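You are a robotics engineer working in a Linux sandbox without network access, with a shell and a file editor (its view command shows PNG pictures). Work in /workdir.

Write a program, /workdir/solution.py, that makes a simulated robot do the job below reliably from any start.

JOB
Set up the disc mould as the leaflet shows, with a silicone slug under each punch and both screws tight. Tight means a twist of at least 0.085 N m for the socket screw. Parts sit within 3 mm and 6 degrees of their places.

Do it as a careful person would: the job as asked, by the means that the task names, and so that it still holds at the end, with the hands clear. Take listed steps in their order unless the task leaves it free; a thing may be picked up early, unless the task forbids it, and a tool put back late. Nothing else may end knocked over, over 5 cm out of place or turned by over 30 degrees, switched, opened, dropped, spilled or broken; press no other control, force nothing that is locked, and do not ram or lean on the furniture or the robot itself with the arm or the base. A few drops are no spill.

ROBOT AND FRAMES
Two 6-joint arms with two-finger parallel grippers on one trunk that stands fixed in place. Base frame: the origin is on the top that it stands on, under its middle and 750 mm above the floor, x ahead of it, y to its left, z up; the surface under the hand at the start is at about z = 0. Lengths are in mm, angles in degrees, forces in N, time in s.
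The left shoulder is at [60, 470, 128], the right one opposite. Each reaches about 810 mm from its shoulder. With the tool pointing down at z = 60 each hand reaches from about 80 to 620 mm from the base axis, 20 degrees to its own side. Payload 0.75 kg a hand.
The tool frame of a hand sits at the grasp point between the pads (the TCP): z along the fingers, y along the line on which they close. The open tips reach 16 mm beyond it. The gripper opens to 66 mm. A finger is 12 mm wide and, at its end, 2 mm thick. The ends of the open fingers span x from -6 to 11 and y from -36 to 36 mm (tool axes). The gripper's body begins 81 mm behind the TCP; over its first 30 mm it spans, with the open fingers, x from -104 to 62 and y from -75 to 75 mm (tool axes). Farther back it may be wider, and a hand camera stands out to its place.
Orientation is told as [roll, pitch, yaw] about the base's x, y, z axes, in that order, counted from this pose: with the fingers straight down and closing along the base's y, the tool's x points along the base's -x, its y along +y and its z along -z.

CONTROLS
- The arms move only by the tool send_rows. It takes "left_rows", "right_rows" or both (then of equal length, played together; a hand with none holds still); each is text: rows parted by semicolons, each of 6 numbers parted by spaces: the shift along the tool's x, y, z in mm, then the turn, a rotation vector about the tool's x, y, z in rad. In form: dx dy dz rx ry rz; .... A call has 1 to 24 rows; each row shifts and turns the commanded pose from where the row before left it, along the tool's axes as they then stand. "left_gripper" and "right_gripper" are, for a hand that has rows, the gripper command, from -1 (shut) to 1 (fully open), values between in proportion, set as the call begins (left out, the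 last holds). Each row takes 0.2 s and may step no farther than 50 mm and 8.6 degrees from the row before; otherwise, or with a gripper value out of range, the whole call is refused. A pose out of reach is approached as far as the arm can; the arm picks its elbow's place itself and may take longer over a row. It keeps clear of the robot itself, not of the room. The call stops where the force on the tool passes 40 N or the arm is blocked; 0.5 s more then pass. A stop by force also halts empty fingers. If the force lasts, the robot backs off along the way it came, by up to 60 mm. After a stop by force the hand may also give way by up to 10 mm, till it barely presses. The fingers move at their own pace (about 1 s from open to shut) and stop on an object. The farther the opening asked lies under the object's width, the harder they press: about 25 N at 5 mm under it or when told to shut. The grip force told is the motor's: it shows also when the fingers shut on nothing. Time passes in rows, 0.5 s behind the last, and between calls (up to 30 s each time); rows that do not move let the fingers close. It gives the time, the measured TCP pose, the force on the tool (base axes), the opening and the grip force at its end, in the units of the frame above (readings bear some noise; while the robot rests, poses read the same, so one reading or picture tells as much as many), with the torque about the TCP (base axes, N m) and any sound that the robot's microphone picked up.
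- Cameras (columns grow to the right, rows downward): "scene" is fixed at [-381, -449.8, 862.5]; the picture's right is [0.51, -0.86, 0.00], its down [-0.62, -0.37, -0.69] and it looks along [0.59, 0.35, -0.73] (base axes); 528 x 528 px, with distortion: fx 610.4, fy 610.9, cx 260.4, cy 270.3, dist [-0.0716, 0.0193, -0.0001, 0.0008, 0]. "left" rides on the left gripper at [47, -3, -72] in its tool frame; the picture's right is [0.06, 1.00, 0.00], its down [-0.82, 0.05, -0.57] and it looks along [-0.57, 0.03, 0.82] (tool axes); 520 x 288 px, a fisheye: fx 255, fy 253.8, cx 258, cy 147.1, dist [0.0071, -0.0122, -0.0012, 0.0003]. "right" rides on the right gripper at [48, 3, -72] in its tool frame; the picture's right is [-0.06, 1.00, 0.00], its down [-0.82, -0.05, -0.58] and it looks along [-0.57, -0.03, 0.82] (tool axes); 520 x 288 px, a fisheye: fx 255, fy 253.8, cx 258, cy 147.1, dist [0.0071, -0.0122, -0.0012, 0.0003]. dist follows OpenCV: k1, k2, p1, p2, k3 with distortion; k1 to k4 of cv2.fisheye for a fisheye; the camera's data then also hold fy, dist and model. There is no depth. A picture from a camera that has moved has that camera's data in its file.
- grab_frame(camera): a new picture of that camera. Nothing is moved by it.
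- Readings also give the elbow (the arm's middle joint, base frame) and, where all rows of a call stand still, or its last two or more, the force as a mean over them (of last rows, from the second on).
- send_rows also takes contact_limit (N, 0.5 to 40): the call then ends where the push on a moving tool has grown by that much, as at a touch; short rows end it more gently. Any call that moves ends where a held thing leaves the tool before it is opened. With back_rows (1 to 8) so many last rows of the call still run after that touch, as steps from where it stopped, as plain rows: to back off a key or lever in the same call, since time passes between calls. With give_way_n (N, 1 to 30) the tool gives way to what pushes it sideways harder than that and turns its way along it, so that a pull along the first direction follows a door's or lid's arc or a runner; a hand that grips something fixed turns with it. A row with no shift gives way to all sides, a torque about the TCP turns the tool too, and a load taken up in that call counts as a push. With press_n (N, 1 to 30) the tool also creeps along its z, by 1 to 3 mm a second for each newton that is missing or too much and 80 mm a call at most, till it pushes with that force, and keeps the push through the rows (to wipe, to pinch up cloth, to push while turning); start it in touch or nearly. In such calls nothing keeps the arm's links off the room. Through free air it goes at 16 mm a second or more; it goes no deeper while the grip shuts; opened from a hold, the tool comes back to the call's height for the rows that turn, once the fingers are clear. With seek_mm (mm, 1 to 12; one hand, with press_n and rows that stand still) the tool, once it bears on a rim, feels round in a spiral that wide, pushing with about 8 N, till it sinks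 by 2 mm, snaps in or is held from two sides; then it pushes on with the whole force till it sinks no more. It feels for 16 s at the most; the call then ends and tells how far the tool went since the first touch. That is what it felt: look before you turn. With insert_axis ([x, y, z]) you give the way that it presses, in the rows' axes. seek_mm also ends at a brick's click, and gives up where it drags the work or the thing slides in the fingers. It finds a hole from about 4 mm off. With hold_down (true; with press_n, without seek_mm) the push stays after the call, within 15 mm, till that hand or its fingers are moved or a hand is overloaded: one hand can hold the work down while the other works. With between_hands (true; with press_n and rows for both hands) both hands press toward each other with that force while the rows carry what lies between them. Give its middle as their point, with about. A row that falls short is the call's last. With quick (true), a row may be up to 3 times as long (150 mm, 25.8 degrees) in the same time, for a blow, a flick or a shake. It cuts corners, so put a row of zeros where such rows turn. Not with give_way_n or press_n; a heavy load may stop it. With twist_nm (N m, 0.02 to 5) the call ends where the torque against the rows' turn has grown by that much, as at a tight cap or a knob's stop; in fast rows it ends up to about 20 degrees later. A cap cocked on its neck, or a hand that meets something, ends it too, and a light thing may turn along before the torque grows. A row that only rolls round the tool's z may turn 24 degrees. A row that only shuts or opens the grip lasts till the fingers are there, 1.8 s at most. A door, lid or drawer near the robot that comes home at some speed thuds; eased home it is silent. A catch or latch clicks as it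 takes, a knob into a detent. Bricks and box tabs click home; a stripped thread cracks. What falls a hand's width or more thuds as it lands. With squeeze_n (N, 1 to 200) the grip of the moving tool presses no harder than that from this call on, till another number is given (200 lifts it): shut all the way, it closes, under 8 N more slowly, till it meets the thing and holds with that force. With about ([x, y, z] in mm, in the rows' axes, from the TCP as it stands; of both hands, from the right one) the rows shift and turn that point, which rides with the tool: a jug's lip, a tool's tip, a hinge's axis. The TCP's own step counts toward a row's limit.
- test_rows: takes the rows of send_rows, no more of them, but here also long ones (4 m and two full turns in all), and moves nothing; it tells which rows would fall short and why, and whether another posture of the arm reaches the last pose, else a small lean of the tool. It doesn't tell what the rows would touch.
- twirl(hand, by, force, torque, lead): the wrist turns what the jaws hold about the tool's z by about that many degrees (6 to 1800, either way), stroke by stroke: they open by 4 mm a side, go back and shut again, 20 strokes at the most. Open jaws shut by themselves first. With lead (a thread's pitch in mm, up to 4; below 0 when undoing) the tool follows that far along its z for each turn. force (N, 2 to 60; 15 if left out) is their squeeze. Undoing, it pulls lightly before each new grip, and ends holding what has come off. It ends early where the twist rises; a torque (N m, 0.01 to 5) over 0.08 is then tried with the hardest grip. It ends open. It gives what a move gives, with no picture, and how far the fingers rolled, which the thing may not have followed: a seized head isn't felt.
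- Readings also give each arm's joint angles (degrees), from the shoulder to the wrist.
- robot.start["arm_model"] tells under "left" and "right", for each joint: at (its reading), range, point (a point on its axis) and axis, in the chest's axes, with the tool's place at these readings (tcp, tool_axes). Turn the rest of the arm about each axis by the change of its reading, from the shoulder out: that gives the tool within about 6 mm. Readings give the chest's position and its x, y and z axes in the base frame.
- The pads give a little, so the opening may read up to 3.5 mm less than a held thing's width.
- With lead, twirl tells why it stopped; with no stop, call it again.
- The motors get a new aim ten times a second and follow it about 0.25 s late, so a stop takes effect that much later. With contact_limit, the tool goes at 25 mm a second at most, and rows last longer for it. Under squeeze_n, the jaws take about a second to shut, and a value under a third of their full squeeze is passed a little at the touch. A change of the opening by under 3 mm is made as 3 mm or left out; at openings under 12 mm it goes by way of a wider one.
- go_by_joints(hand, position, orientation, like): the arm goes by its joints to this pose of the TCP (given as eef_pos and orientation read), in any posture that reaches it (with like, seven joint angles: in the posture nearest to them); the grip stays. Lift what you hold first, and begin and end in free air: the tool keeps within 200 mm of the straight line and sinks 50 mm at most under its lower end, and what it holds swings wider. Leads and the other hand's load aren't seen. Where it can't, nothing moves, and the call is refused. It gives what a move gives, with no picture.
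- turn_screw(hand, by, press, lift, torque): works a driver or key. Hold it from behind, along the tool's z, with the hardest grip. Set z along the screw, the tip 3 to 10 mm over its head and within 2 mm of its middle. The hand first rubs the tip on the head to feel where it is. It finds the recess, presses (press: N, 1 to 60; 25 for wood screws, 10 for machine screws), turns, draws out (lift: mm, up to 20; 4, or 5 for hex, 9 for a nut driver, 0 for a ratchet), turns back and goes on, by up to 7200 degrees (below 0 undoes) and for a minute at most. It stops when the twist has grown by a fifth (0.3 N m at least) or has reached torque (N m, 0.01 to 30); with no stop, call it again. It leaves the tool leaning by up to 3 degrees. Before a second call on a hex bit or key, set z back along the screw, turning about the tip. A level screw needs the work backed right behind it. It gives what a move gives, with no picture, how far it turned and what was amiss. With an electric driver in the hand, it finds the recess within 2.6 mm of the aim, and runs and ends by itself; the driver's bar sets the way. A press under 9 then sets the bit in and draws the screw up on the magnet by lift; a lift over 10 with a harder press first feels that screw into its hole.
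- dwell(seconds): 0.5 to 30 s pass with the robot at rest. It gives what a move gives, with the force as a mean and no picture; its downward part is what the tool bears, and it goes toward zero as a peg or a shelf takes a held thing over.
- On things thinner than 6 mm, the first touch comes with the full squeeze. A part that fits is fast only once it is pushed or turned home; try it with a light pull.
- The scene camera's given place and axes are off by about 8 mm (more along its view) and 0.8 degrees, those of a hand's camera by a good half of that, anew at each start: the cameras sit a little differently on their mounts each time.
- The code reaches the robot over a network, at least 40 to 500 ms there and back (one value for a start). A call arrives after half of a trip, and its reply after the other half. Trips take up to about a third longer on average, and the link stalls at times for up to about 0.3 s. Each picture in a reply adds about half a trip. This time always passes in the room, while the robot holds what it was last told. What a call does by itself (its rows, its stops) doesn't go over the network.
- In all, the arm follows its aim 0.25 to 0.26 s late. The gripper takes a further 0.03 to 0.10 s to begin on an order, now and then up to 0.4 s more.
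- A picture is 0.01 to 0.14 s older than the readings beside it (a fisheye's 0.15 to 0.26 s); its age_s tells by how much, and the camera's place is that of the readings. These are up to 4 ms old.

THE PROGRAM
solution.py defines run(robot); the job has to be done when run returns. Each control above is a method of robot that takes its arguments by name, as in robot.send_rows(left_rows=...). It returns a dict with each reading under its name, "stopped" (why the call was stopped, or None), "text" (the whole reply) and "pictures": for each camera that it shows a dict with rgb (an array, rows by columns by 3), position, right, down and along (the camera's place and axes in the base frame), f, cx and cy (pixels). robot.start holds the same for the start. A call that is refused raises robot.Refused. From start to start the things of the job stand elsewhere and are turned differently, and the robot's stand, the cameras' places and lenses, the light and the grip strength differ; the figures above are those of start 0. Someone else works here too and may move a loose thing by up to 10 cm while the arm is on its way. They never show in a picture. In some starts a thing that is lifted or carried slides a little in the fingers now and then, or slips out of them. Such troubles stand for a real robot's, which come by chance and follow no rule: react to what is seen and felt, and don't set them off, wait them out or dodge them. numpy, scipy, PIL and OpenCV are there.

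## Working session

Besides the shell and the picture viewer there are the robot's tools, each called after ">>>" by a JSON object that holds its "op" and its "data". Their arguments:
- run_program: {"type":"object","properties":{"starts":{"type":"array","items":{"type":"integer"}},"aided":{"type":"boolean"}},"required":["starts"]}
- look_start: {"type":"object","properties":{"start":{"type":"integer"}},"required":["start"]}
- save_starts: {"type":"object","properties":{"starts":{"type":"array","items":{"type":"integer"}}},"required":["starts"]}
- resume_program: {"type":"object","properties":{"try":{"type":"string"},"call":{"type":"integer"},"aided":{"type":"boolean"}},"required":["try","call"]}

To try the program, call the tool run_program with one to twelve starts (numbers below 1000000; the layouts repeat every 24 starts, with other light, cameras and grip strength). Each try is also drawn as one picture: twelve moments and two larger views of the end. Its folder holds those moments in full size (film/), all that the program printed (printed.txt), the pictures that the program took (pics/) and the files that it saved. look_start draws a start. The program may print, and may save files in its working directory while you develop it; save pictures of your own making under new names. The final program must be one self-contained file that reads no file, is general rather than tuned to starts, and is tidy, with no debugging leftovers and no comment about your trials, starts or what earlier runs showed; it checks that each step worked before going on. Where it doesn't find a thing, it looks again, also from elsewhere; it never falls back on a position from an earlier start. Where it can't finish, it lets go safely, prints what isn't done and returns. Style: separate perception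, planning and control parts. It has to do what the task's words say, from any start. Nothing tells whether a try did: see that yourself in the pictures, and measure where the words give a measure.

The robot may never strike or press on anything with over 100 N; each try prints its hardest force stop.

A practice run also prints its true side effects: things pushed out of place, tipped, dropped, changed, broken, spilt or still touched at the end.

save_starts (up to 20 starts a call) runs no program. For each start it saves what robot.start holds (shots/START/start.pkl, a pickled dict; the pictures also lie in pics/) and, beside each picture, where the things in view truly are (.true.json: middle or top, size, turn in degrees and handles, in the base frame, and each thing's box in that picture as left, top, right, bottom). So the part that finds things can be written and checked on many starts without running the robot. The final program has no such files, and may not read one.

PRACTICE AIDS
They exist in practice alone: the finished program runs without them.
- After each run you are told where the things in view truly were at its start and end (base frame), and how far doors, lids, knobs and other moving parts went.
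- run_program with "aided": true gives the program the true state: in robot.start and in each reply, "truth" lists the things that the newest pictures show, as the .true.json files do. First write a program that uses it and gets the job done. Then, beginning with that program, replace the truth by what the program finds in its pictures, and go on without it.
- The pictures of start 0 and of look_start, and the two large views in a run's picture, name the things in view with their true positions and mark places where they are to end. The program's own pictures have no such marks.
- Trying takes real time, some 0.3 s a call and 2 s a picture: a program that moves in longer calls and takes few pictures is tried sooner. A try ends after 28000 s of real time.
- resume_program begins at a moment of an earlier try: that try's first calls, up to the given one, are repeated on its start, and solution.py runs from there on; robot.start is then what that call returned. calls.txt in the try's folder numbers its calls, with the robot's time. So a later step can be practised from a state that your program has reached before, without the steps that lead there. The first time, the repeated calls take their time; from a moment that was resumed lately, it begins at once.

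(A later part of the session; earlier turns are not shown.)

```bash
cd /workdir; cp tmp/final_a.py solution.py; cat src/60_fitter.py
```

```text
# ======================================================================================================
# Control: going about, and looking round
# ======================================================================================================

class Hands:
    """Both hands. One is at work while the other is parked."""

    def __init__(self, robot, bench):
        self.bench = bench
        self.of = {side: Hand(robot, side, bench.calibration) for side in SIDES}
        self.at_work = None

    @property
    def carrier(self):
        """The hand that holds a part, if one does."""
        return next((hand for hand in self.of.values() if hand.held), None)

    def use(self, side):
        """The hand of this side, with the other one out of its way."""
        if self.at_work and self.at_work.side != side:
            self.park()
        self.at_work = self.of[side]
        return self.at_work

    def space(self, obstacles):
        return Space(self.at_work.side, [*self.bench.things(), *obstacles], self.at_work.opening, self.at_work.held)

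    def travel(self, tool, obstacles=()):
        hand = self.at_work
        path = self.space(obstacles).path(hand.arm.joints(hand.tool), hand.arm.joints(tool))
        hand.swing(*[hand.calibration.joints(hand.side, hand.arm.tool(joints)) for joints in path])

    def park(self):
        if self.at_work:
            self.travel(self.at_work.arm.tool(PARK))
            self.at_work = None

    def withdraw(self):
        """Backs the hand at work away from a trouble, and notes where it has lost a part."""
        hand = self.at_work
        if hand is None:
            return
        hand.relax()
        if hand.held and hand.opening < 2:
            hand.held, self.bench.missed_at = None, carry(hand.tool, PINCH)
        if not hand.held and hand.squeeze > 5:
            hand.set_opening(hand.opening + 14)
        hand.rise(np.clip(150 - hand.tool[2, 3], 0, 45))

    def free(self, tools, least_gap, obstacles=()):
        """Those of these poses at which the hand at work has room."""
        return [tool for tool, gap in zip(tools, self.space(obstacles).postures(tools)[1]) if gap > least_gap]

    def pictures_from(self, tools, obstacles=()):
        for tool in tools:
            self.travel(tool, obstacles)
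            yield self.at_work.look()

    def open_hand(self, side):
        """The hand of this side, with its fingers out of its camera's way."""
        hand = self.use(side)
        if hand.opening < WIDEST_OPENING - 6:
            self.travel(hand.arm.tool(NEAR_VIEW + WAIST * np.clip(hand.joints[0], 20, 90)))
            hand.set_opening(WIDEST_OPENING)
        return hand

    def look_over(self, side, shift=0.0):
        """Pictures of all the bench that one hand can see."""
        arm = self.open_hand(side).arm
        return list(self.pictures_from(self.free([arm.tool(joints + WAIST * shift) for joints in SURVEY[side]], 22)))

    def look_at(self, place, side=None):
        """Pictures of a place from near by; with the nearer hand, unless one is named."""
        hand = self.open_hand(side or ("left" if place[1] > 0 else "right"))
        free = (next(iter(self.free(tools, 22)), None) for tools in views_of(hand.arm, place))
        return list(self.pictures_from([tool for tool in free if tool is not None][:4]))


def mount_of(start, side):
    """The camera's pose on the gripper as the robot tells it."""
    data = start["pictures"][side]
    axes = Rotation.from_matrix(np.c_[data["right"], data["down"], data["along"]]).as_matrix()
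    return inv(read_pose(start, side)) @ pose(data["position"], axes)


class Scout:
    """Takes the hand cameras round until the bench's things are known."""

    def __init__(self, hands, start):
        self.hands, self.bench, self.start = hands, hands.bench, start

    def calibrate(self):
        """Finds the cameras' mounts and the bolster. Returns the pictures that it took, for each side."""
        hands, calibration, pictures = self.hands, self.bench.calibration, {}
        calibration.sightings.clear()
        calibration.mounts.clear()
        for side in SIDES:
            pictures[side] = hands.look_over(side)
            calibration.set_mount(side, *fit_mount(pictures[side], mount_of(self.start, side)))
            for picture in pictures[side]:
                picture.mask_fingers(calibration.mount(side))
        for shift in (8, -8, None):
            if self.bench.find_mould(pictures["left"] + pictures["right"]):
                return pictures
            for side in SIDES if shift else ():
                pictures[side] += hands.look_over(side, shift)
        raise Trouble("the bolster is not in sight")

    def survey(self):
        """Calibrates the arms and finds everything."""
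        bench = self.bench
        for hand in self.hands.of.values():
            if hand is not self.hands.at_work:
                hand.swing(PARK)
        pictures = self.calibrate()
        bench.find_rack(pictures["right"])
        bench.find_leaflet(pictures["left"] + pictures["right"])
        for side in SIDES[::-1]:
            close = self.hands.look_at(bench.mould.place, side)
            bench.learn_from(bench.mould, close + pictures[side])
            pictures[side] += close
        if bench.rack:
            bench.learn_from(bench.rack, pictures["right"])
        for shape in (RETAINER, PRESS_PLATE):
            bench.find_spares(shape, 1, pictures["left"])
            for plate in bench.spares(shape):
                bench.learn_from(plate, pictures["left"])
        bench.find_leaflet(pictures["left"] + pictures["right"])
        bench.find_key(pictures["right"])
        for shape in (INSERT, PUNCH, SLUG):
            bench.find_spares(shape, len(POCKETS), pictures[HANDLING[shape].side])

    def provide(self, shape, count):
        """Looks for parts of a shape while fewer than so many are known: where one was last missed, then all over."""
        bench, (first, second) = self.bench, sides_for(shape)

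        def lacking():
            return len(bench.spares(shape)) < count

        def examine(place):
            pictures = self.hands.look_at(place)
            if shape in RACKED:
                bench.find_in_rack(shape, pictures)
            if lacking():
                bench.find_near(shape, place, pictures)

        missed_at, bench.missed_at = bench.missed_at, None
        if lacking() and missed_at is not None:
            examine(missed_at)
        for side, shift in ((first, 0), (second, 0), (first, 9)):
            if not lacking():
                return
            pictures = self.hands.look_over(side, shift)
            if shape in RACKED:
                bench.find_in_rack(shape, pictures)
            else:
                bench.find_spares(shape, count, pictures, least_support=0.2)
            for suspect in bench.suspects(shape, pictures)[:2] if lacking() and pictures else ():
                if lacking():
                    examine(suspect)
        if not bench.spares(shape):
            raise Absent(f"no {shape.name} is in sight")

    def search_mould(self):
        """Looks for the mould with an empty hand, while the other keeps what it holds."""
        sides = [side for side, hand in self.hands.of.items() if not hand.held]
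        looks = (self.hands.look_over(side, shift) for shift in (0, 9) for side in sides)
        if not any(map(self.bench.find_mould_again, looks)):
            raise MouldMoved("the mould is not in sight")

    def pictures_over(self, point, obstacle):
        """Yields close pictures of a point of the mould, by the hand at work if that has room there."""
        hands = self.hands
        for side in sorted(SIDES, key=lambda side: hands.of[side] is not hands.at_work):
            tools = hands.free(views_over(hands.use(side).arm, point), 6, [obstacle])
            yield from hands.pictures_from(tools, [obstacle])
            if len(tools) > 1:
                return

    def inspect(self, seat, felt):
        """Looks into a seat. Returns whether its part is home, and else the part, if it sits there high or cocked.

        That the hand has just felt the part go home counts as much as one picture.
        """
        bench, member = self.bench, Thing(seat.shape, seat.at(seat.home))
        highest = Thing(seat.shape, bench.mould.pose @ seat.at(seat.home if felt else seat.rim))
        top = carry(bench.mould.pose, (*seat.place, max(seat.home + seat.shape.height, seat.rim)))
        votes, sightings = int(felt), []
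        for picture in itertools.chain([self.hands.at_work.look()] if felt else [], self.pictures_over(top, highest)):
            mould = bench.see_mould_with(picture, member)
            if mould is not None:
                sightings.append((picture, mould))
                votes += bench.judge(picture, mould, member, felt)
            if votes > 1:
                return True, None
        if not sightings and not felt:
            raise MouldMoved("the mould is not where it was")
        seen = bench.see_cocked(sightings, member, seat.rim - seat.home + 3)
        if seen is None:
            return votes > 0, None
        home = norm(seen[:3, 3] - member.place) < 3 and tilt_of(seen) < 6
        return home, None if home else Thing(seat.shape, sightings[-1][1] @ seen)

    def measure(self, seat):
        """The pose, in the mould's frame, of the plate on top: the median of views of the bolster's free end."""
        bench, plate = self.bench, Thing(seat.shape, seat.at(seat.home))
        self.hands.open_hand("left" if bench.mould.pose[1, 0] > 0 else "right")
        end = carry(bench.mould.pose, (*THERMOMETER_HOLE, seat.home - 10))
        pictures = self.pictures_over(end, Thing(seat.shape, bench.mould.pose @ plate.pose))
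        poses = [seen for seen in (bench.see_play(picture, plate) for picture in pictures) if seen is not None]
        return sorted(poses, key=lambda seen: norm(seen[:3, 3] - plate.place))[len(poses) // 2] if poses else None


# ======================================================================================================
# Control: taking, setting in, tightening
# ======================================================================================================

class Fitter:
    """Handles the parts."""

    # Where the foot is aimed, from the hole as seen, at one attempt after another.
    AIMS = ((0, 0), (0, 0), *ring(0, 0, 0, 1.2, 4)[0][:, :2], (0, 0), *ring(0, 0, 0, 2.2, 6)[0][:, :2])
    SNUG_TWIST, TIGHT_TWIST = 0.06, 0.085

    def __init__(self, hands):
        self.hands, self.bench = hands, hands.bench
        self.failed_grasps = []
        self.was_at_seat = False
        self.random = np.random.default_rng(0)

    def take(self, seat, parts, look=True):
        """Takes one of these parts for a seat and lifts it."""
        self.grip(seat, parts, look)
        self.hands.at_work.rise(LIFT)

    def grip(self, seat, parts, look=True):
        """Shuts the fingers on one of these parts. Returns the pose at which it was seen."""
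        bench, shape = self.bench, seat.shape
        grasp = Route(bench, seat, self.failed_grasps).grasp(parts)
        self.failed_grasps.append(grasp)
        hand, part, width = self.hands.use(grasp.side), grasp.part, grasp.grip.width
        seen, over = bench.pose_of(part), overhang(shape, inv(grasp.grip.tool))
        look = look and not grasp.is_blind(bench)
        note(' take', shape.name, grasp.side, grasp.grip.lean, grasp.spin, width, grasp.opening, 'look' * look, seen[:3, 3], round(tilt_of(seen)))  #DEV
        hand.set_opening(grasp.opening)
        self.hands.travel(drawn_back(grasp.tool(seen), over + HOVER))
        if look:
            seen = bench.see_spare(hand.look(), part)
        if look and seen is not None:
            hand.slide(drawn_back(grasp.tool(seen), over + 6))
            seen = bench.see_spare(hand.look(), part, seen)
        if seen is None:
            bench.refute(part)
            raise Absent(f"the {shape.name} is not where it was")
        tool, frame = grasp.tool(seen), grasp.frame(seen)
        hand.slide(tool, 6)
        if all(hand.home_in(carry(tool, PINCH)) > tolerance for tolerance in (3.0, 3.5)):
            raise Trouble(f"the fingers do not get to the {shape.name}")
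        hand.set_opening(0)
        note('  shut', hand.opening, hand.squeeze, carry(hand.tool, PINCH) - carry(tool, PINCH))  #DEV
        if not hand.grips(width):
            bench.refute(part)
            raise Absent(f"the fingers have missed the {shape.name}")
        bench.forget(part)
        self.failed_grasps.remove(grasp)
        in_hand = shifted(inv(tool) @ frame, (carry(inv(hand.tool) @ tool, PINCH) - PINCH) * (1, 0, 1))
        hand.held = Held(shape, in_hand, width)
        return seen

    def see_held(self, picture):
        hand = self.hands.at_work
        if hand.opening < 2:
            raise Trouble(f"the {hand.held.shape.name} has slipped out")
        if self.bench.see_held(picture, hand.held) < 0.35 or not hand.grips(hand.held.width):
            raise Askew(f"the {hand.held.shape.name} lies askew in the hand")

    def see_hole(self, seat, guess=None):
        """Looks at the held part and at the mould. Returns the mould's pose as it suits this seat, or the guess."""
        bench, hand = self.bench, self.hands.at_work
        picture = hand.look()
        self.see_held(picture)
        blockers = [hand.held.seen_from(bench.calibration.mount(hand.side))]
        seen = bench.see_holder(picture, bench.mould, blockers, guess)
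        if seen is None:
            return guess
        hole = seat.at(seat.rim)[:3, 3]
        rim = carry(seen, hole)
        for member in bench.mould.members:
            if seat.opens_in(member):
                fit = bench.see_member(picture, seen, member, blockers)
                note('  target %.2f %.2f' % (fit.score, fit.seen), carry(fit.pose @ inv(member.pose), hole) - hole)  #DEV
                rim = carry(seen @ fit.pose @ inv(member.pose), hole)
        level = upright(seen)
        return shifted(level, rim - carry(level, hole))

    def beside(self, tool):
        """A pose next to this one, which shows what the held part hides."""
        options = [shifted(tool, tool[:3, 1] * shift) for shift in (-52, 52)]
        return options[np.argmax(self.hands.space(()).postures(options)[1])]

    def find_hole(self, seat, over):
        """The mould's pose, seen from the tool's pose over a seat or, where that shows too little, from beside it."""
        first = self.beside(over) if isinstance(seat.shape, Block) else over
        for tool in (first, *self.hands.free([self.beside(shifted(over, UP * HOVER))], 5)):
            self.hands.travel(tool)
            self.was_at_seat = True
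            mould = self.see_hole(seat)
            if mould is not None:
                return mould
        raise MouldMoved("the mould is not where it was")

    def bring_in(self, seat):
        """Carries the held part to its seat and feels it into the hole. Returns the probe and the mould's pose."""
        bench, hand = self.bench, self.hands.use(self.hands.carrier.side)
        self.see_held(hand.look())
        held, planned = hand.held, hand.held.pose
        cost, spin = plan_seating(bench, hand.side, seat, planned, held.width, short=1.4)
        if not np.isfinite(cost):
            raise Askew(f"this grasp of the {seat.shape.name} does not suit its seat")

        def part_over(mould, gap):
            if tilt_of(inv(planned) @ held.pose) > 10:
                raise Trouble(f"the {seat.shape.name} has turned in the fingers")
            return mould @ seat.at(seat.rim + gap) @ flat_pose(0, 0, spin)

        mould = self.find_hole(seat, part_over(bench.mould.pose, HOVER) @ inv(held.pose))
        over = part_over(mould, HOVER) @ inv(held.pose)
        if norm(pose_gap(over, hand.tool)[:3]) > HOVER:
            hand.slide(over)
        probe = Probe(hand)
        for aim in self.AIMS:
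            hand.slide(part_over(mould, 10) @ inv(held.pose), 8)
            mould = self.see_hole(seat, mould)
            note('  peck', aim, pose_gap(probe.pose, part_over(mould, 0)) * DEG)  #DEV
            if abs(probe.height - mould[2, 3] - seat.rim - 10) > 5 or tilt_of(probe.pose) > 1.2:
                hand.slide(part_over(mould, 10) @ inv(held.pose), 8)
            if probe.enter(shifted(part_over(mould, 0), (*aim, 0))):
                return probe, mould
            probe.back_off()
        raise Askew(f"the {seat.shape.name} does not go in")

    def set_in(self, seat):
        """Sets the held part into its seat and lets go. Tells whether it was felt to go home."""
        probe, mould = self.bring_in(seat)
        bottom = carry(mould, (*seat.place, seat.home + seat.fall))
        tolerance, aim = 3.5 if seat.shape is SCREW else 1.5, bottom[2] - {PUNCH: 6, SCREW: 4}.get(seat.shape, 2)
        probe.sink(aim)
        for radius in (2.0, 4.0, 4.0):
            if probe.height > bottom[2] + tolerance:
                probe.wiggle(radius, 1.0 if isinstance(seat.shape, Block) else 4.0)
                probe.sink(aim)
        if seat.shape is PILLAR and probe.height > bottom[2] + tolerance + 0.5:
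            probe.work_in(bottom[2] + 0.5)
        for _ in range(2):
            if probe.height > bottom[2] + (1.2 if seat.shape is SCREW else 4.0):
                probe.centre(bottom)
                probe.sink(aim)
        note('  sunk to %.1f' % (probe.height - mould[2, 3]))  #DEV
        if seat.shape is PUNCH and probe.height < bottom[2] - 4.5:
            raise NoSlug("there is no slug under the punch")
        if seat.shape is SCREW and probe.height < bottom[2] - 2.3:
            raise Askew("the screw has given way in the fingers")
        felt = probe.height < bottom[2] + tolerance + 1 and probe.hand.grips(probe.held.width)
        if seat.shape is PRESS_PLATE and felt:
            probe.centre(bottom)
        self.let_go()
        return felt

    def shift(self, seat, lying):
        """Moves a plate, which lies at this pose of the mould's frame, to the middle of its seat."""
        seen = self.grip(seat, [Thing(seat.shape, self.bench.mould.pose @ lying)])
        Probe(self.hands.at_work).centre((seen @ inv(lying) @ seat.at(seat.home))[:3, 3])
        self.let_go()

    def let_go(self):
        hand, held = self.hands.at_work, self.hands.at_work.held
        hand.relax()
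        hand.set_opening(held.width + HANDLING[held.shape].slack)
        hand.held = None
        hand.rise(overhang(held.shape, held.pose) + HOVER)

    def put_down(self, seat):
        """Puts the held part, which is meant for this seat, on a free place of the bench."""
        hand = self.hands.use(self.hands.carrier.side)
        rest = Route(self.bench, seat).rest(hand.side, hand.held)
        note(' put down', rest[:3, 3], round(tilt_of(rest)), round(lean_of(hand.held.pose)))  #DEV
        self.hands.travel(shifted(rest, UP * (HOVER + 8)) @ inv(hand.held.pose))
        hand.slide(shifted(rest, UP * 9) @ inv(hand.held.pose), 8)
        probe = Probe(hand)
        probe.sink(rest[2, 3] - 3)
        self.bench.loose.append(Thing(hand.held.shape, on_bench(hand.held.shape, probe.pose)))
        self.let_go()

    def shove(self, part):
        """Pushes a part that lies too near to a wall for any grasp toward open ground, to be found anew there."""
        bench = self.bench
        try:
            side, first, last = plan_shove(bench, part, self.random)
        except Trouble:
            bench.refute(part)
            raise
        hand = self.hands.use(side)
        note(' shove', part.shape.name, side, part.middle, carry(first, PINCH), carry(last, PINCH), round(180 - tilt_of(first)))  #DEV
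        hand.set_opening(LOOKING_OPENING)
        self.hands.travel(drawn_back(first, LIFT + 10))
        seen = bench.see_spare(hand.look(), part)
        error = 0 * UP if seen is None else (Thing(part.shape, seen).middle - part.middle) * (1, 1, 0)
        bench.lose(part)
        hand.set_opening(0)
        hand.slide(shifted(first, error), 6)
        hand.slide(shifted(last, error), 3)
        hand.rise(LIFT)

    def see_screw(self, screw):
        """Where the foot of a screw is that stands in the mould. Its known height rises if it is seen to be higher."""
        picture = self.hands.at_work.look()
        mould = self.bench.see_holder(picture, self.bench.mould)
        if mould is None:
            raise MouldMoved("the mould is not where it was")
        mould = self.bench.see_bolster(picture, mould)
        fit = self.bench.see_member(picture, mould, screw, rise=4.0, tilt=0.4)
        note('  screw %.2f %.2f' % (fit.score, fit.seen), fit.pose[:3, 3] - screw.place, screw.place[2], true_of(Seat(SCREW, screw.place[:2], 0, 0), self.bench))  #DEV
        if fit.score < 0.55:
            return carry(mould, screw.place)
        if fit.pose[2, 3] > screw.place[2] + 1.7:
            screw.place[2] = fit.pose[2, 3]
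        return carry(mould, (*fit.pose[:2, 3], screw.place[2]))

    def come_to_screw(self, screw):
        """Brings the better hand over a screw, ready to turn it."""
        mould = self.bench.mould.pose
        side, first, last = plan_strokes(self.bench.things(without=screw), carry(mould, (*screw.place[:2], SCREW_HOME)))
        hand = self.hands.use(side)
        note(' turn', side, first, last)  #DEV
        hand.set_opening(TURNING_OPENING + 6)
        self.hands.travel(turning_pose(carry(mould, screw.place) + UP * HOVER, first))
        return Turner(hand, self.see_screw(screw), first, last)

    def look_again(self, turner, screw):
        turner.hand.slide(shifted(turner.start, UP * 15), 8)
        turner.foot = self.see_screw(screw)

    def run_down(self, turner, screw, height):
        """Turns a screw until it is seen to be down to a height."""
        for _ in range(4):
            for _ in range(min(int(np.ceil((screw.place[2] - height) / turner.advance)), 5)):
                turner.stroke(Turner.QUICK)
                drop = min(turner.advance, screw.place[2] - SCREW_HOME)
                screw.place[2] -= drop
                turner.foot = turner.foot - UP * drop
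            self.look_again(turner, screw)
            if screw.place[2] < height + 0.05:
                return
        raise Trouble("the screw does not go down")

    def start_screw(self, screw):
        turner = self.come_to_screw(screw)
        self.run_down(turner, screw, SCREW_HOME + 3.5)
        turner.hand.rise(HOVER)

    def tighten(self, screw):
        """Runs a screw down and turns on while the fingers slip on its head. Tells whether it was felt to be tight.

        The screw creeps on under the slipping fingers, and the weaker their squeeze, the more strokes that takes.
        """
        turner = self.come_to_screw(screw)
        self.run_down(turner, screw, SCREW_HOME)
        turner.reaches(self.SNUG_TWIST, 5)
        for count in range(int(np.clip(1.4 * (37 - turner.squeeze), 6, 22))):
            if count % 5 == 0:
                self.look_again(turner, screw)
            turner.stroke(Turner.SLOW)
        tight = turner.reaches(self.TIGHT_TWIST, 4)
        self.look_again(turner, screw)
        if screw.place[2] > SCREW_HOME + 0.05:
            raise Trouble("the screw is not down")
        turner.hand.rise(HOVER)
        return tight
```

```bash
cd /workdir; cat src/70_job.py src/90_run.py src/00_head.py src/50_hand.py
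```

```text
# ======================================================================================================
# The job
# ======================================================================================================

SEATS = ([Seat(INSERT, place, 28.0, 10.0) for place in POCKETS[::-1]]
         + [Seat(RETAINER, PLATE_MIDDLE, 49.6, 28.0)]
         + [Seat(SCREW, place, 40.0, 26.0) for place in SCREW_HOLES]
         + [Seat(SLUG, place, 49.6, 30.3, fall=14.5) for place in POCKETS]
         + [Seat(PUNCH, place, 49.6, 41.2) for place in POCKETS]
         + [Seat(PILLAR, place, 40.0, 10.0) for place in PILLAR_HOLES]
         + [Seat(PRESS_PLATE, PLATE_MIDDLE, 89.3, 68.0)]
         + [Seat(THERMOMETER, THERMOMETER_HOLE, 28.0, 10.0)])


@dataclass(frozen=True)
class Step:
    action: str
    seat: Seat = None

    def __str__(self):
        if self.seat is None:
            return f"{self.action} the bench"
        return f"{self.action} the {self.seat.shape.name} at {self.seat.place}"


def leaflet_steps():
    """The steps in the leaflet's order. Both screws are started before either is tightened."""
    steps, screws = [Step("survey")], [seat for seat in SEATS if seat.shape is SCREW]
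    for seat in SEATS:
        steps += [Step("set in", seat)] + [Step("start", seat)] * (seat in screws)
        if seat is screws[-1]:
            steps += [Step("tighten", screw) for screw in screws[::-1]]
    return steps


class Job:
    """Works through the steps, and recovers from their troubles."""

    ATTEMPTS = 14

    def __init__(self, robot):
        self.bench = Bench(Calibration({side: Arm(side) for side in SIDES}))
        self.hands = Hands(robot, self.bench)
        self.scout, self.fitter = Scout(self.hands, robot.start), Fitter(self.hands)
        self.members = {}
        self.done = set()

    @property
    def open_steps(self):
        return [step for step in leaflet_steps() if step not in self.done]

    def set_in(self, seat):
        """Gets a part into its seat and sees that it is home. A part that was lost there is looked for first."""
        fitter, felt = self.fitter, False
        if not self.hands.carrier and not fitter.was_at_seat:
            self.fetch(seat)
        if self.hands.carrier:
            felt = fitter.set_in(seat)
        home, cocked = (True, None) if felt and seat.shape is SCREW else self.scout.inspect(seat, felt)
        fitter.was_at_seat = home or cocked is not None
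        if cocked:
            fitter.take(seat, [cocked], look=False)
        if not home:
            raise Trouble(f"the {seat.shape.name} is not home")
        if seat.shape is PRESS_PLATE:
            self.centre(seat)
        fitter.was_at_seat = False
        self.members[seat] = Thing(seat.shape, seat.at(seat.home))
        self.bench.mould.members.append(self.members[seat])

    def centre(self, seat):
        """The pillars have play, so the plate on them is measured, and shifted if it lies off its place."""
        for tolerance in (1.6, 1.9, 2.2, 2.5):
            lying = self.scout.measure(seat)
            if lying is None or norm(lying[:2, 3] - seat.place) < tolerance:
                return
            self.fitter.shift(seat, lying)
        raise Trouble(f"the {seat.shape.name} lies off its place")

    def fetch(self, seat):
        needed = sum(other.shape is seat.shape and other not in self.members for other in SEATS)
        try:
            self.scout.provide(seat.shape, needed)
        except Absent:
            self.fitter.was_at_seat = True
            raise
        self.fitter.take(seat, self.bench.spares(seat.shape))

    def doubt(self, seat):
        """Takes back that a seat is filled, until a look shows it to be."""
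        self.bench.mould.members.remove(self.members.pop(seat))
        self.done -= {step for step in self.done if step.seat is seat}
        self.fitter.was_at_seat = True
        self.bench.missed_at = self.bench.mould.place

    def do(self, step):
        if step.action == "survey":
            self.scout.survey()
        elif step.action == "set in":
            self.set_in(step.seat)
        elif step.action == "start":
            self.fitter.start_screw(self.members[step.seat])
        elif not self.fitter.tighten(self.members[step.seat]):
            print(f"Not confirmed: the screw at {step.seat.place} is down, but the fingers slip short of its twist.")
        self.done.add(step)

    def recover(self, step, trouble):
        self.hands.withdraw()
        if isinstance(trouble, MouldMoved):
            self.scout.search_mould()
        if isinstance(trouble, Askew) and self.hands.carrier:
            self.fitter.put_down(step.seat)
        if isinstance(trouble, Cornered):
            for part in [part for part in self.bench.loose if part.shape is step.seat.shape][-1:]:
                self.fitter.shove(part)
        if isinstance(trouble, NoSlug):
            self.doubt(next(seat for seat in SEATS if seat.shape is SLUG and seat.place == step.seat.place))
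        if isinstance(trouble, Absent) and step.action == "start":
            self.doubt(step.seat)

    def work(self):
        failures, trouble = Counter(), None
        while self.open_steps:
            step = self.open_steps[0]
            note('==', step, 'recover' if trouble else '')  #DEV
            checkpoint(self, step, trouble)  #DEV
            try:
                if trouble:
                    self.recover(step, trouble)
                else:
                    self.do(step)
                trouble = None
            except TROUBLES as error:
                note('TROUBLE', type(error).__name__, error, '' if isinstance(error, Trouble) else __import__('traceback').format_exc())  #DEV
                trouble = error
                failures[step] += 1
                if failures[step] >= self.ATTEMPTS:
                    raise

    def stand_down(self):
        """Puts down what a hand still holds, and takes the hands clear."""
        for _ in range(3):
            try:
                self.hands.withdraw()
                if self.hands.carrier:
                    self.fitter.put_down(self.open_steps[0].seat)
                self.hands.park()
                return
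            except TROUBLES as trouble:
                print(f"While taking the hands clear: {trouble}.")
        if self.hands.carrier and self.hands.carrier is self.hands.at_work:
            Probe(self.hands.carrier).sink(0)
            self.fitter.let_go()


def run(robot):
    job = Job(robot)
    try:
        job.work()
    except TROUBLES as trouble:
        print(f"Stopped: {trouble}.")
    try:
        job.stand_down()
    except TROUBLES as trouble:
        print(f"The hands are not clear: {trouble}.")
    print("Not done: " + "; ".join(map(str, job.open_steps)) + "." if job.open_steps else "The mould is set up.")
"""Sets up the disc mould: inserts, retainer plate, screws, slugs, punches, pillars, press plate, thermometer.

Parts of the file:
  shapes      what the parts and the robot measure
  perception  shapes fitted to the pictures of the hand cameras, and the arms calibrated from them
  planning    kinematics, clearances, choice of grasps and paths
  control     moves, grips and insertions
  job         the leaflet's steps, each one checked

Lengths are in mm. Poses are 4 x 4 matrices; a_b is the pose of frame b in frame a.
"""
import copy
import itertools
from collections import Counter, defaultdict
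from dataclasses import dataclass, field, replace

import cv2
import numpy as np
from numpy.linalg import inv, norm
from scipy.spatial.transform import Rotation

UP = np.array([0.0, 0.0, 1.0])
TOOL_DOWN = np.diag([-1.0, 1.0, -1.0])


class Trouble(Exception):
    """A step did not work."""


class Absent(Trouble):
    """A part is not where it was thought to be."""


class Askew(Trouble):
    """A part cannot be set in as it is held."""


class NoSlug(Askew):
    """A punch has sunk too deep."""


class Cornered(Trouble):
    """No grasp gets at a part."""


class MouldMoved(Trouble):
    """The mould is not where it was seen before."""


# A computation that a poor picture upsets is dealt with like any other trouble.
TROUBLES = (Trouble, ValueError, cv2.error)


def first_of(option):
    return option[0]


def pose(position=(0, 0, 0), rotation=None):
    matrix = np.eye(4)
    matrix[:3, 3] = position
    if rotation is not None:
        matrix[:3, :3] = rotation
    return matrix


def turn(rotvec):
    return cv2.Rodrigues(np.array(rotvec, float))[0]


def rotvec_of(rotation):
    return Rotation.from_matrix(rotation).as_rotvec()


def flat_pose(x, y, yaw=0.0, z=0.0):
    """An upright pose; yaw in degrees."""
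    return pose((x, y, z), turn(UP * np.radians(yaw)))


def yaw_of(matrix):
    return np.degrees(np.arctan2(matrix[1, 0], matrix[0, 0]))


def tilt_of(matrix):
    return np.degrees(np.arccos(np.clip(matrix[2, 2], -1, 1)))


def wrap(degrees, period=360.0):
    return (degrees + period / 2) % period - period / 2


def step_pose(step):
    """The pose of a shift and a rotation vector."""
    return pose(step[:3], turn(step[3:6]))


def step_of(matrix):
    return np.r_[matrix[:3, 3], rotvec_of(matrix[:3, :3])]


def pose_gap(a, b):
    """Shift and turn, in their parent's axes, that take pose b to pose a."""
    return np.r_[a[:3, 3] - b[:3, 3], rotvec_of(a[:3, :3] @ b[:3, :3].T)]


def shifted(matrix, shift):
    return pose(shift) @ matrix


def carry(matrix, points):
    return np.asarray(points, float) @ matrix[:3, :3].T + matrix[:3, 3]


# ======================================================================================================
# Control: one hand
# ======================================================================================================

def read_pose(reply, side):
    angles = Rotation.from_euler("xyz", reply[f"{side}_orientation"], degrees=True)
    return pose(reply[f"{side}_eef_pos"], angles.as_matrix() @ TOOL_DOWN)


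def rows_between(commands):
    return [step_of(inv(a) @ b) for a, b in zip(commands, commands[1:])]


class Hand:
    """Takes a hand to true poses. Its commands lead the soft joints by their sag and their friction."""

    FRICTION = np.array([0.17, 0.7, 0.33, 0.2, 0.25, 0.2])
    ROWS_PER_CALL = 24

    def __init__(self, robot, side, calibration):
        self.robot, self.side, self.calibration = robot, side, calibration
        self.arm = calibration.arms[side]
        self.reply = robot.start
        self.command = read_pose(self.reply, side)
        self.heading = np.zeros(6)
        self.held = None

    @property
    def joints(self):
        return self.arm.joints(read_pose(self.reply, self.side))

    @property
    def tool(self):
        return self.calibration.tool(self.side, self.joints)

    @property
    def opening(self):
        return self.reply[f"{self.side}_finger_gap"]

    @property
    def squeeze(self):
        return self.reply[f"{self.side}_gripper_force"]

    @property
    def force(self):
        return np.array(self.reply[f"{self.side}_ft_force"])

    @property
    def fell_short(self):
        """Whether the robot has cut the last rows short, to spare its own body or a joint."""
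        return "out of reach" in self.reply["text"]

    def grips(self, width):
        """Whether the shut fingers are on a thing of this width."""
        return -3.8 < self.opening - width < 1.8

    def call(self, control, **arguments):
        """Calls a control of the robot. Returns why it was stopped, if it was."""
        try:
            self.reply = control(**arguments)
        except self.robot.Refused as refusal:
            raise Trouble(f"the {self.side} arm refused a move: {refusal}") from None
        if self.reply["stopped"]:
            self.command = read_pose(self.reply, self.side)
        return self.reply["stopped"]

    def send(self, rows, **options):
        """Sends rows. Returns why they were stopped, if they were."""
        for first in range(0, len(rows), self.ROWS_PER_CALL):
            part = rows[first:first + self.ROWS_PER_CALL]
            text = "; ".join(" ".join(f"{value:.5f}" for value in row) for row in part)
            stopped = self.call(self.robot.send_rows, **{f"{self.side}_rows": text}, **options)
            if stopped:
                return stopped
            if self.fell_short:
                self.command = self.command_for(self.joints)
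                break
            for row in part:
                self.command = self.command @ step_pose(row)
        return None

    def insist(self, stopped):
        if stopped:
            raise Trouble(f"the {self.side} arm was {stopped}")

    def set_opening(self, opening):
        self.send(np.zeros((1, 6)), **{f"{self.side}_gripper": float(np.clip(2 * opening / WIDEST_OPENING - 1, -1, 1))})

    def command_for(self, joints):
        _, points, _ = self.arm.chain(joints)
        reach = norm((points[4] - points[1])[:2]) / 450
        return self.arm.tool(joints + np.array([0, -0.9 * reach, -0.47, 0, -0.15, 0]) + self.FRICTION * self.heading)

    def rows_along(self, path):
        """Rows that take the joint readings along a path."""
        before, commands = self.joints, [self.command]
        for joints in path:
            moves = np.abs(joints - before) > 0.04
            self.heading = np.where(moves, np.sign(joints - before), self.heading)
            before, start = np.where(moves, joints, before), commands[-1]
            step = step_of(inv(start) @ self.command_for(joints))
            count = int(max(norm(step[:3]) / 48, norm(step[3:]) / 0.147)) + 1
            commands += [start @ step_pose(step * (k + 1) / count) for k in range(count)]
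        return rows_between(commands)

    def follow(self, path):
        """Follows a path of joint readings, and comes to rest."""
        self.insist(self.send([*self.rows_along(path), np.zeros(6)]))

    def relax(self):
        """Commands the arm to stay where it is, so that it presses on nothing."""
        self.heading[:] = 0
        self.insist(self.send(self.rows_along([self.joints])))

    def regain_step(self):
        """Relaxes the arm by a command that is not a step from the last one, since a sum of rows drifts."""
        self.heading[:] = 0
        command = self.command_for(self.joints)
        angles = Rotation.from_matrix(command[:3, :3] @ TOOL_DOWN).as_euler("xyz", degrees=True)
        try:
            self.insist(self.call(self.robot.go_by_joints, hand=self.side, position=command[:3, 3].tolist(),
                                  orientation=angles.tolist(), like=self.reply[f"{self.side}_joint angles"]))
            self.command = command
        except Trouble:
            self.relax()

    def swing(self, *stations):
        """Goes through these joint readings in free air."""
        self.regain_step()
        stations = (self.joints,) + stations
        self.follow([joints for a, b in zip(stations, stations[1:]) for joints in self.arm.between(a, b)])

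    def slide(self, target, pace=12.0):
        """Goes straight to a true pose, by so many mm a row."""
        start = self.tool
        step = step_of(inv(start) @ target)
        count = int(max(norm(step[:3]), 200 * norm(step[3:])) / pace) + 1
        tools = [start @ step_pose(step * (k + 1) / count) for k in range(count)]
        self.follow([self.calibration.joints(self.side, tool) for tool in tools])

    def rise(self, height):
        """Goes straight up; or back along the fingers, where the robot will not have that."""
        self.slide(shifted(self.tool, UP * height), 8)
        if self.fell_short:
            self.slide(drawn_back(self.tool, height), 8)

    def turn_joints(self, turns, **options):
        """Turns the joints' commands by these degrees, one row each. The other joints keep theirs, and stay stuck.

        Returns why it was stopped, if it was.
        """
        aim, commands = self.arm.joints(self.command), [self.command]
        for change in turns:
            heading = np.where(np.abs(change) > 1e-6, np.sign(change), self.heading)
            aim = aim + change + 0.8 * self.FRICTION * (heading - self.heading)
            self.heading = heading
            commands.append(self.arm.tool(aim))
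        return self.send(rows_between(commands), **options)

    def nudge(self, *turns):
        self.insist(self.turn_joints(turns))

    def slopes(self, point):
        """Shift of a point of the tool, and turn of the tool, per degree of each joint."""
        tool = self.tool
        return self.arm.jacobian(self.arm.joints(tool), carry(tool, point))

    def home_in(self, target):
        """Takes the point between the fingertips to a place near by. Returns what it still misses by."""
        for attempt in range(6):
            miss, slopes = target - carry(self.tool, PINCH), self.slopes(PINCH)
            turns = steering(slopes, miss)
            turns *= norm(slopes[:3] * turns, axis=0) > 0.7 + 0.1 * attempt
            if not turns.any():
                break
            self.nudge(np.clip(0.7 * turns, -0.8, 0.8))
        else:
            self.regain_step()
        if self.heading.any():
            self.relax()
        return norm(target - carry(self.tool, PINCH))

    def look(self):
        data = self.robot.grab_frame(camera=self.side)["pictures"][self.side]
        picture = Picture(data, self.side, self.joints, self.opening)
        if self.side in self.calibration.mounts:
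            picture.mask_fingers(self.calibration.mount(self.side))
        return picture
```

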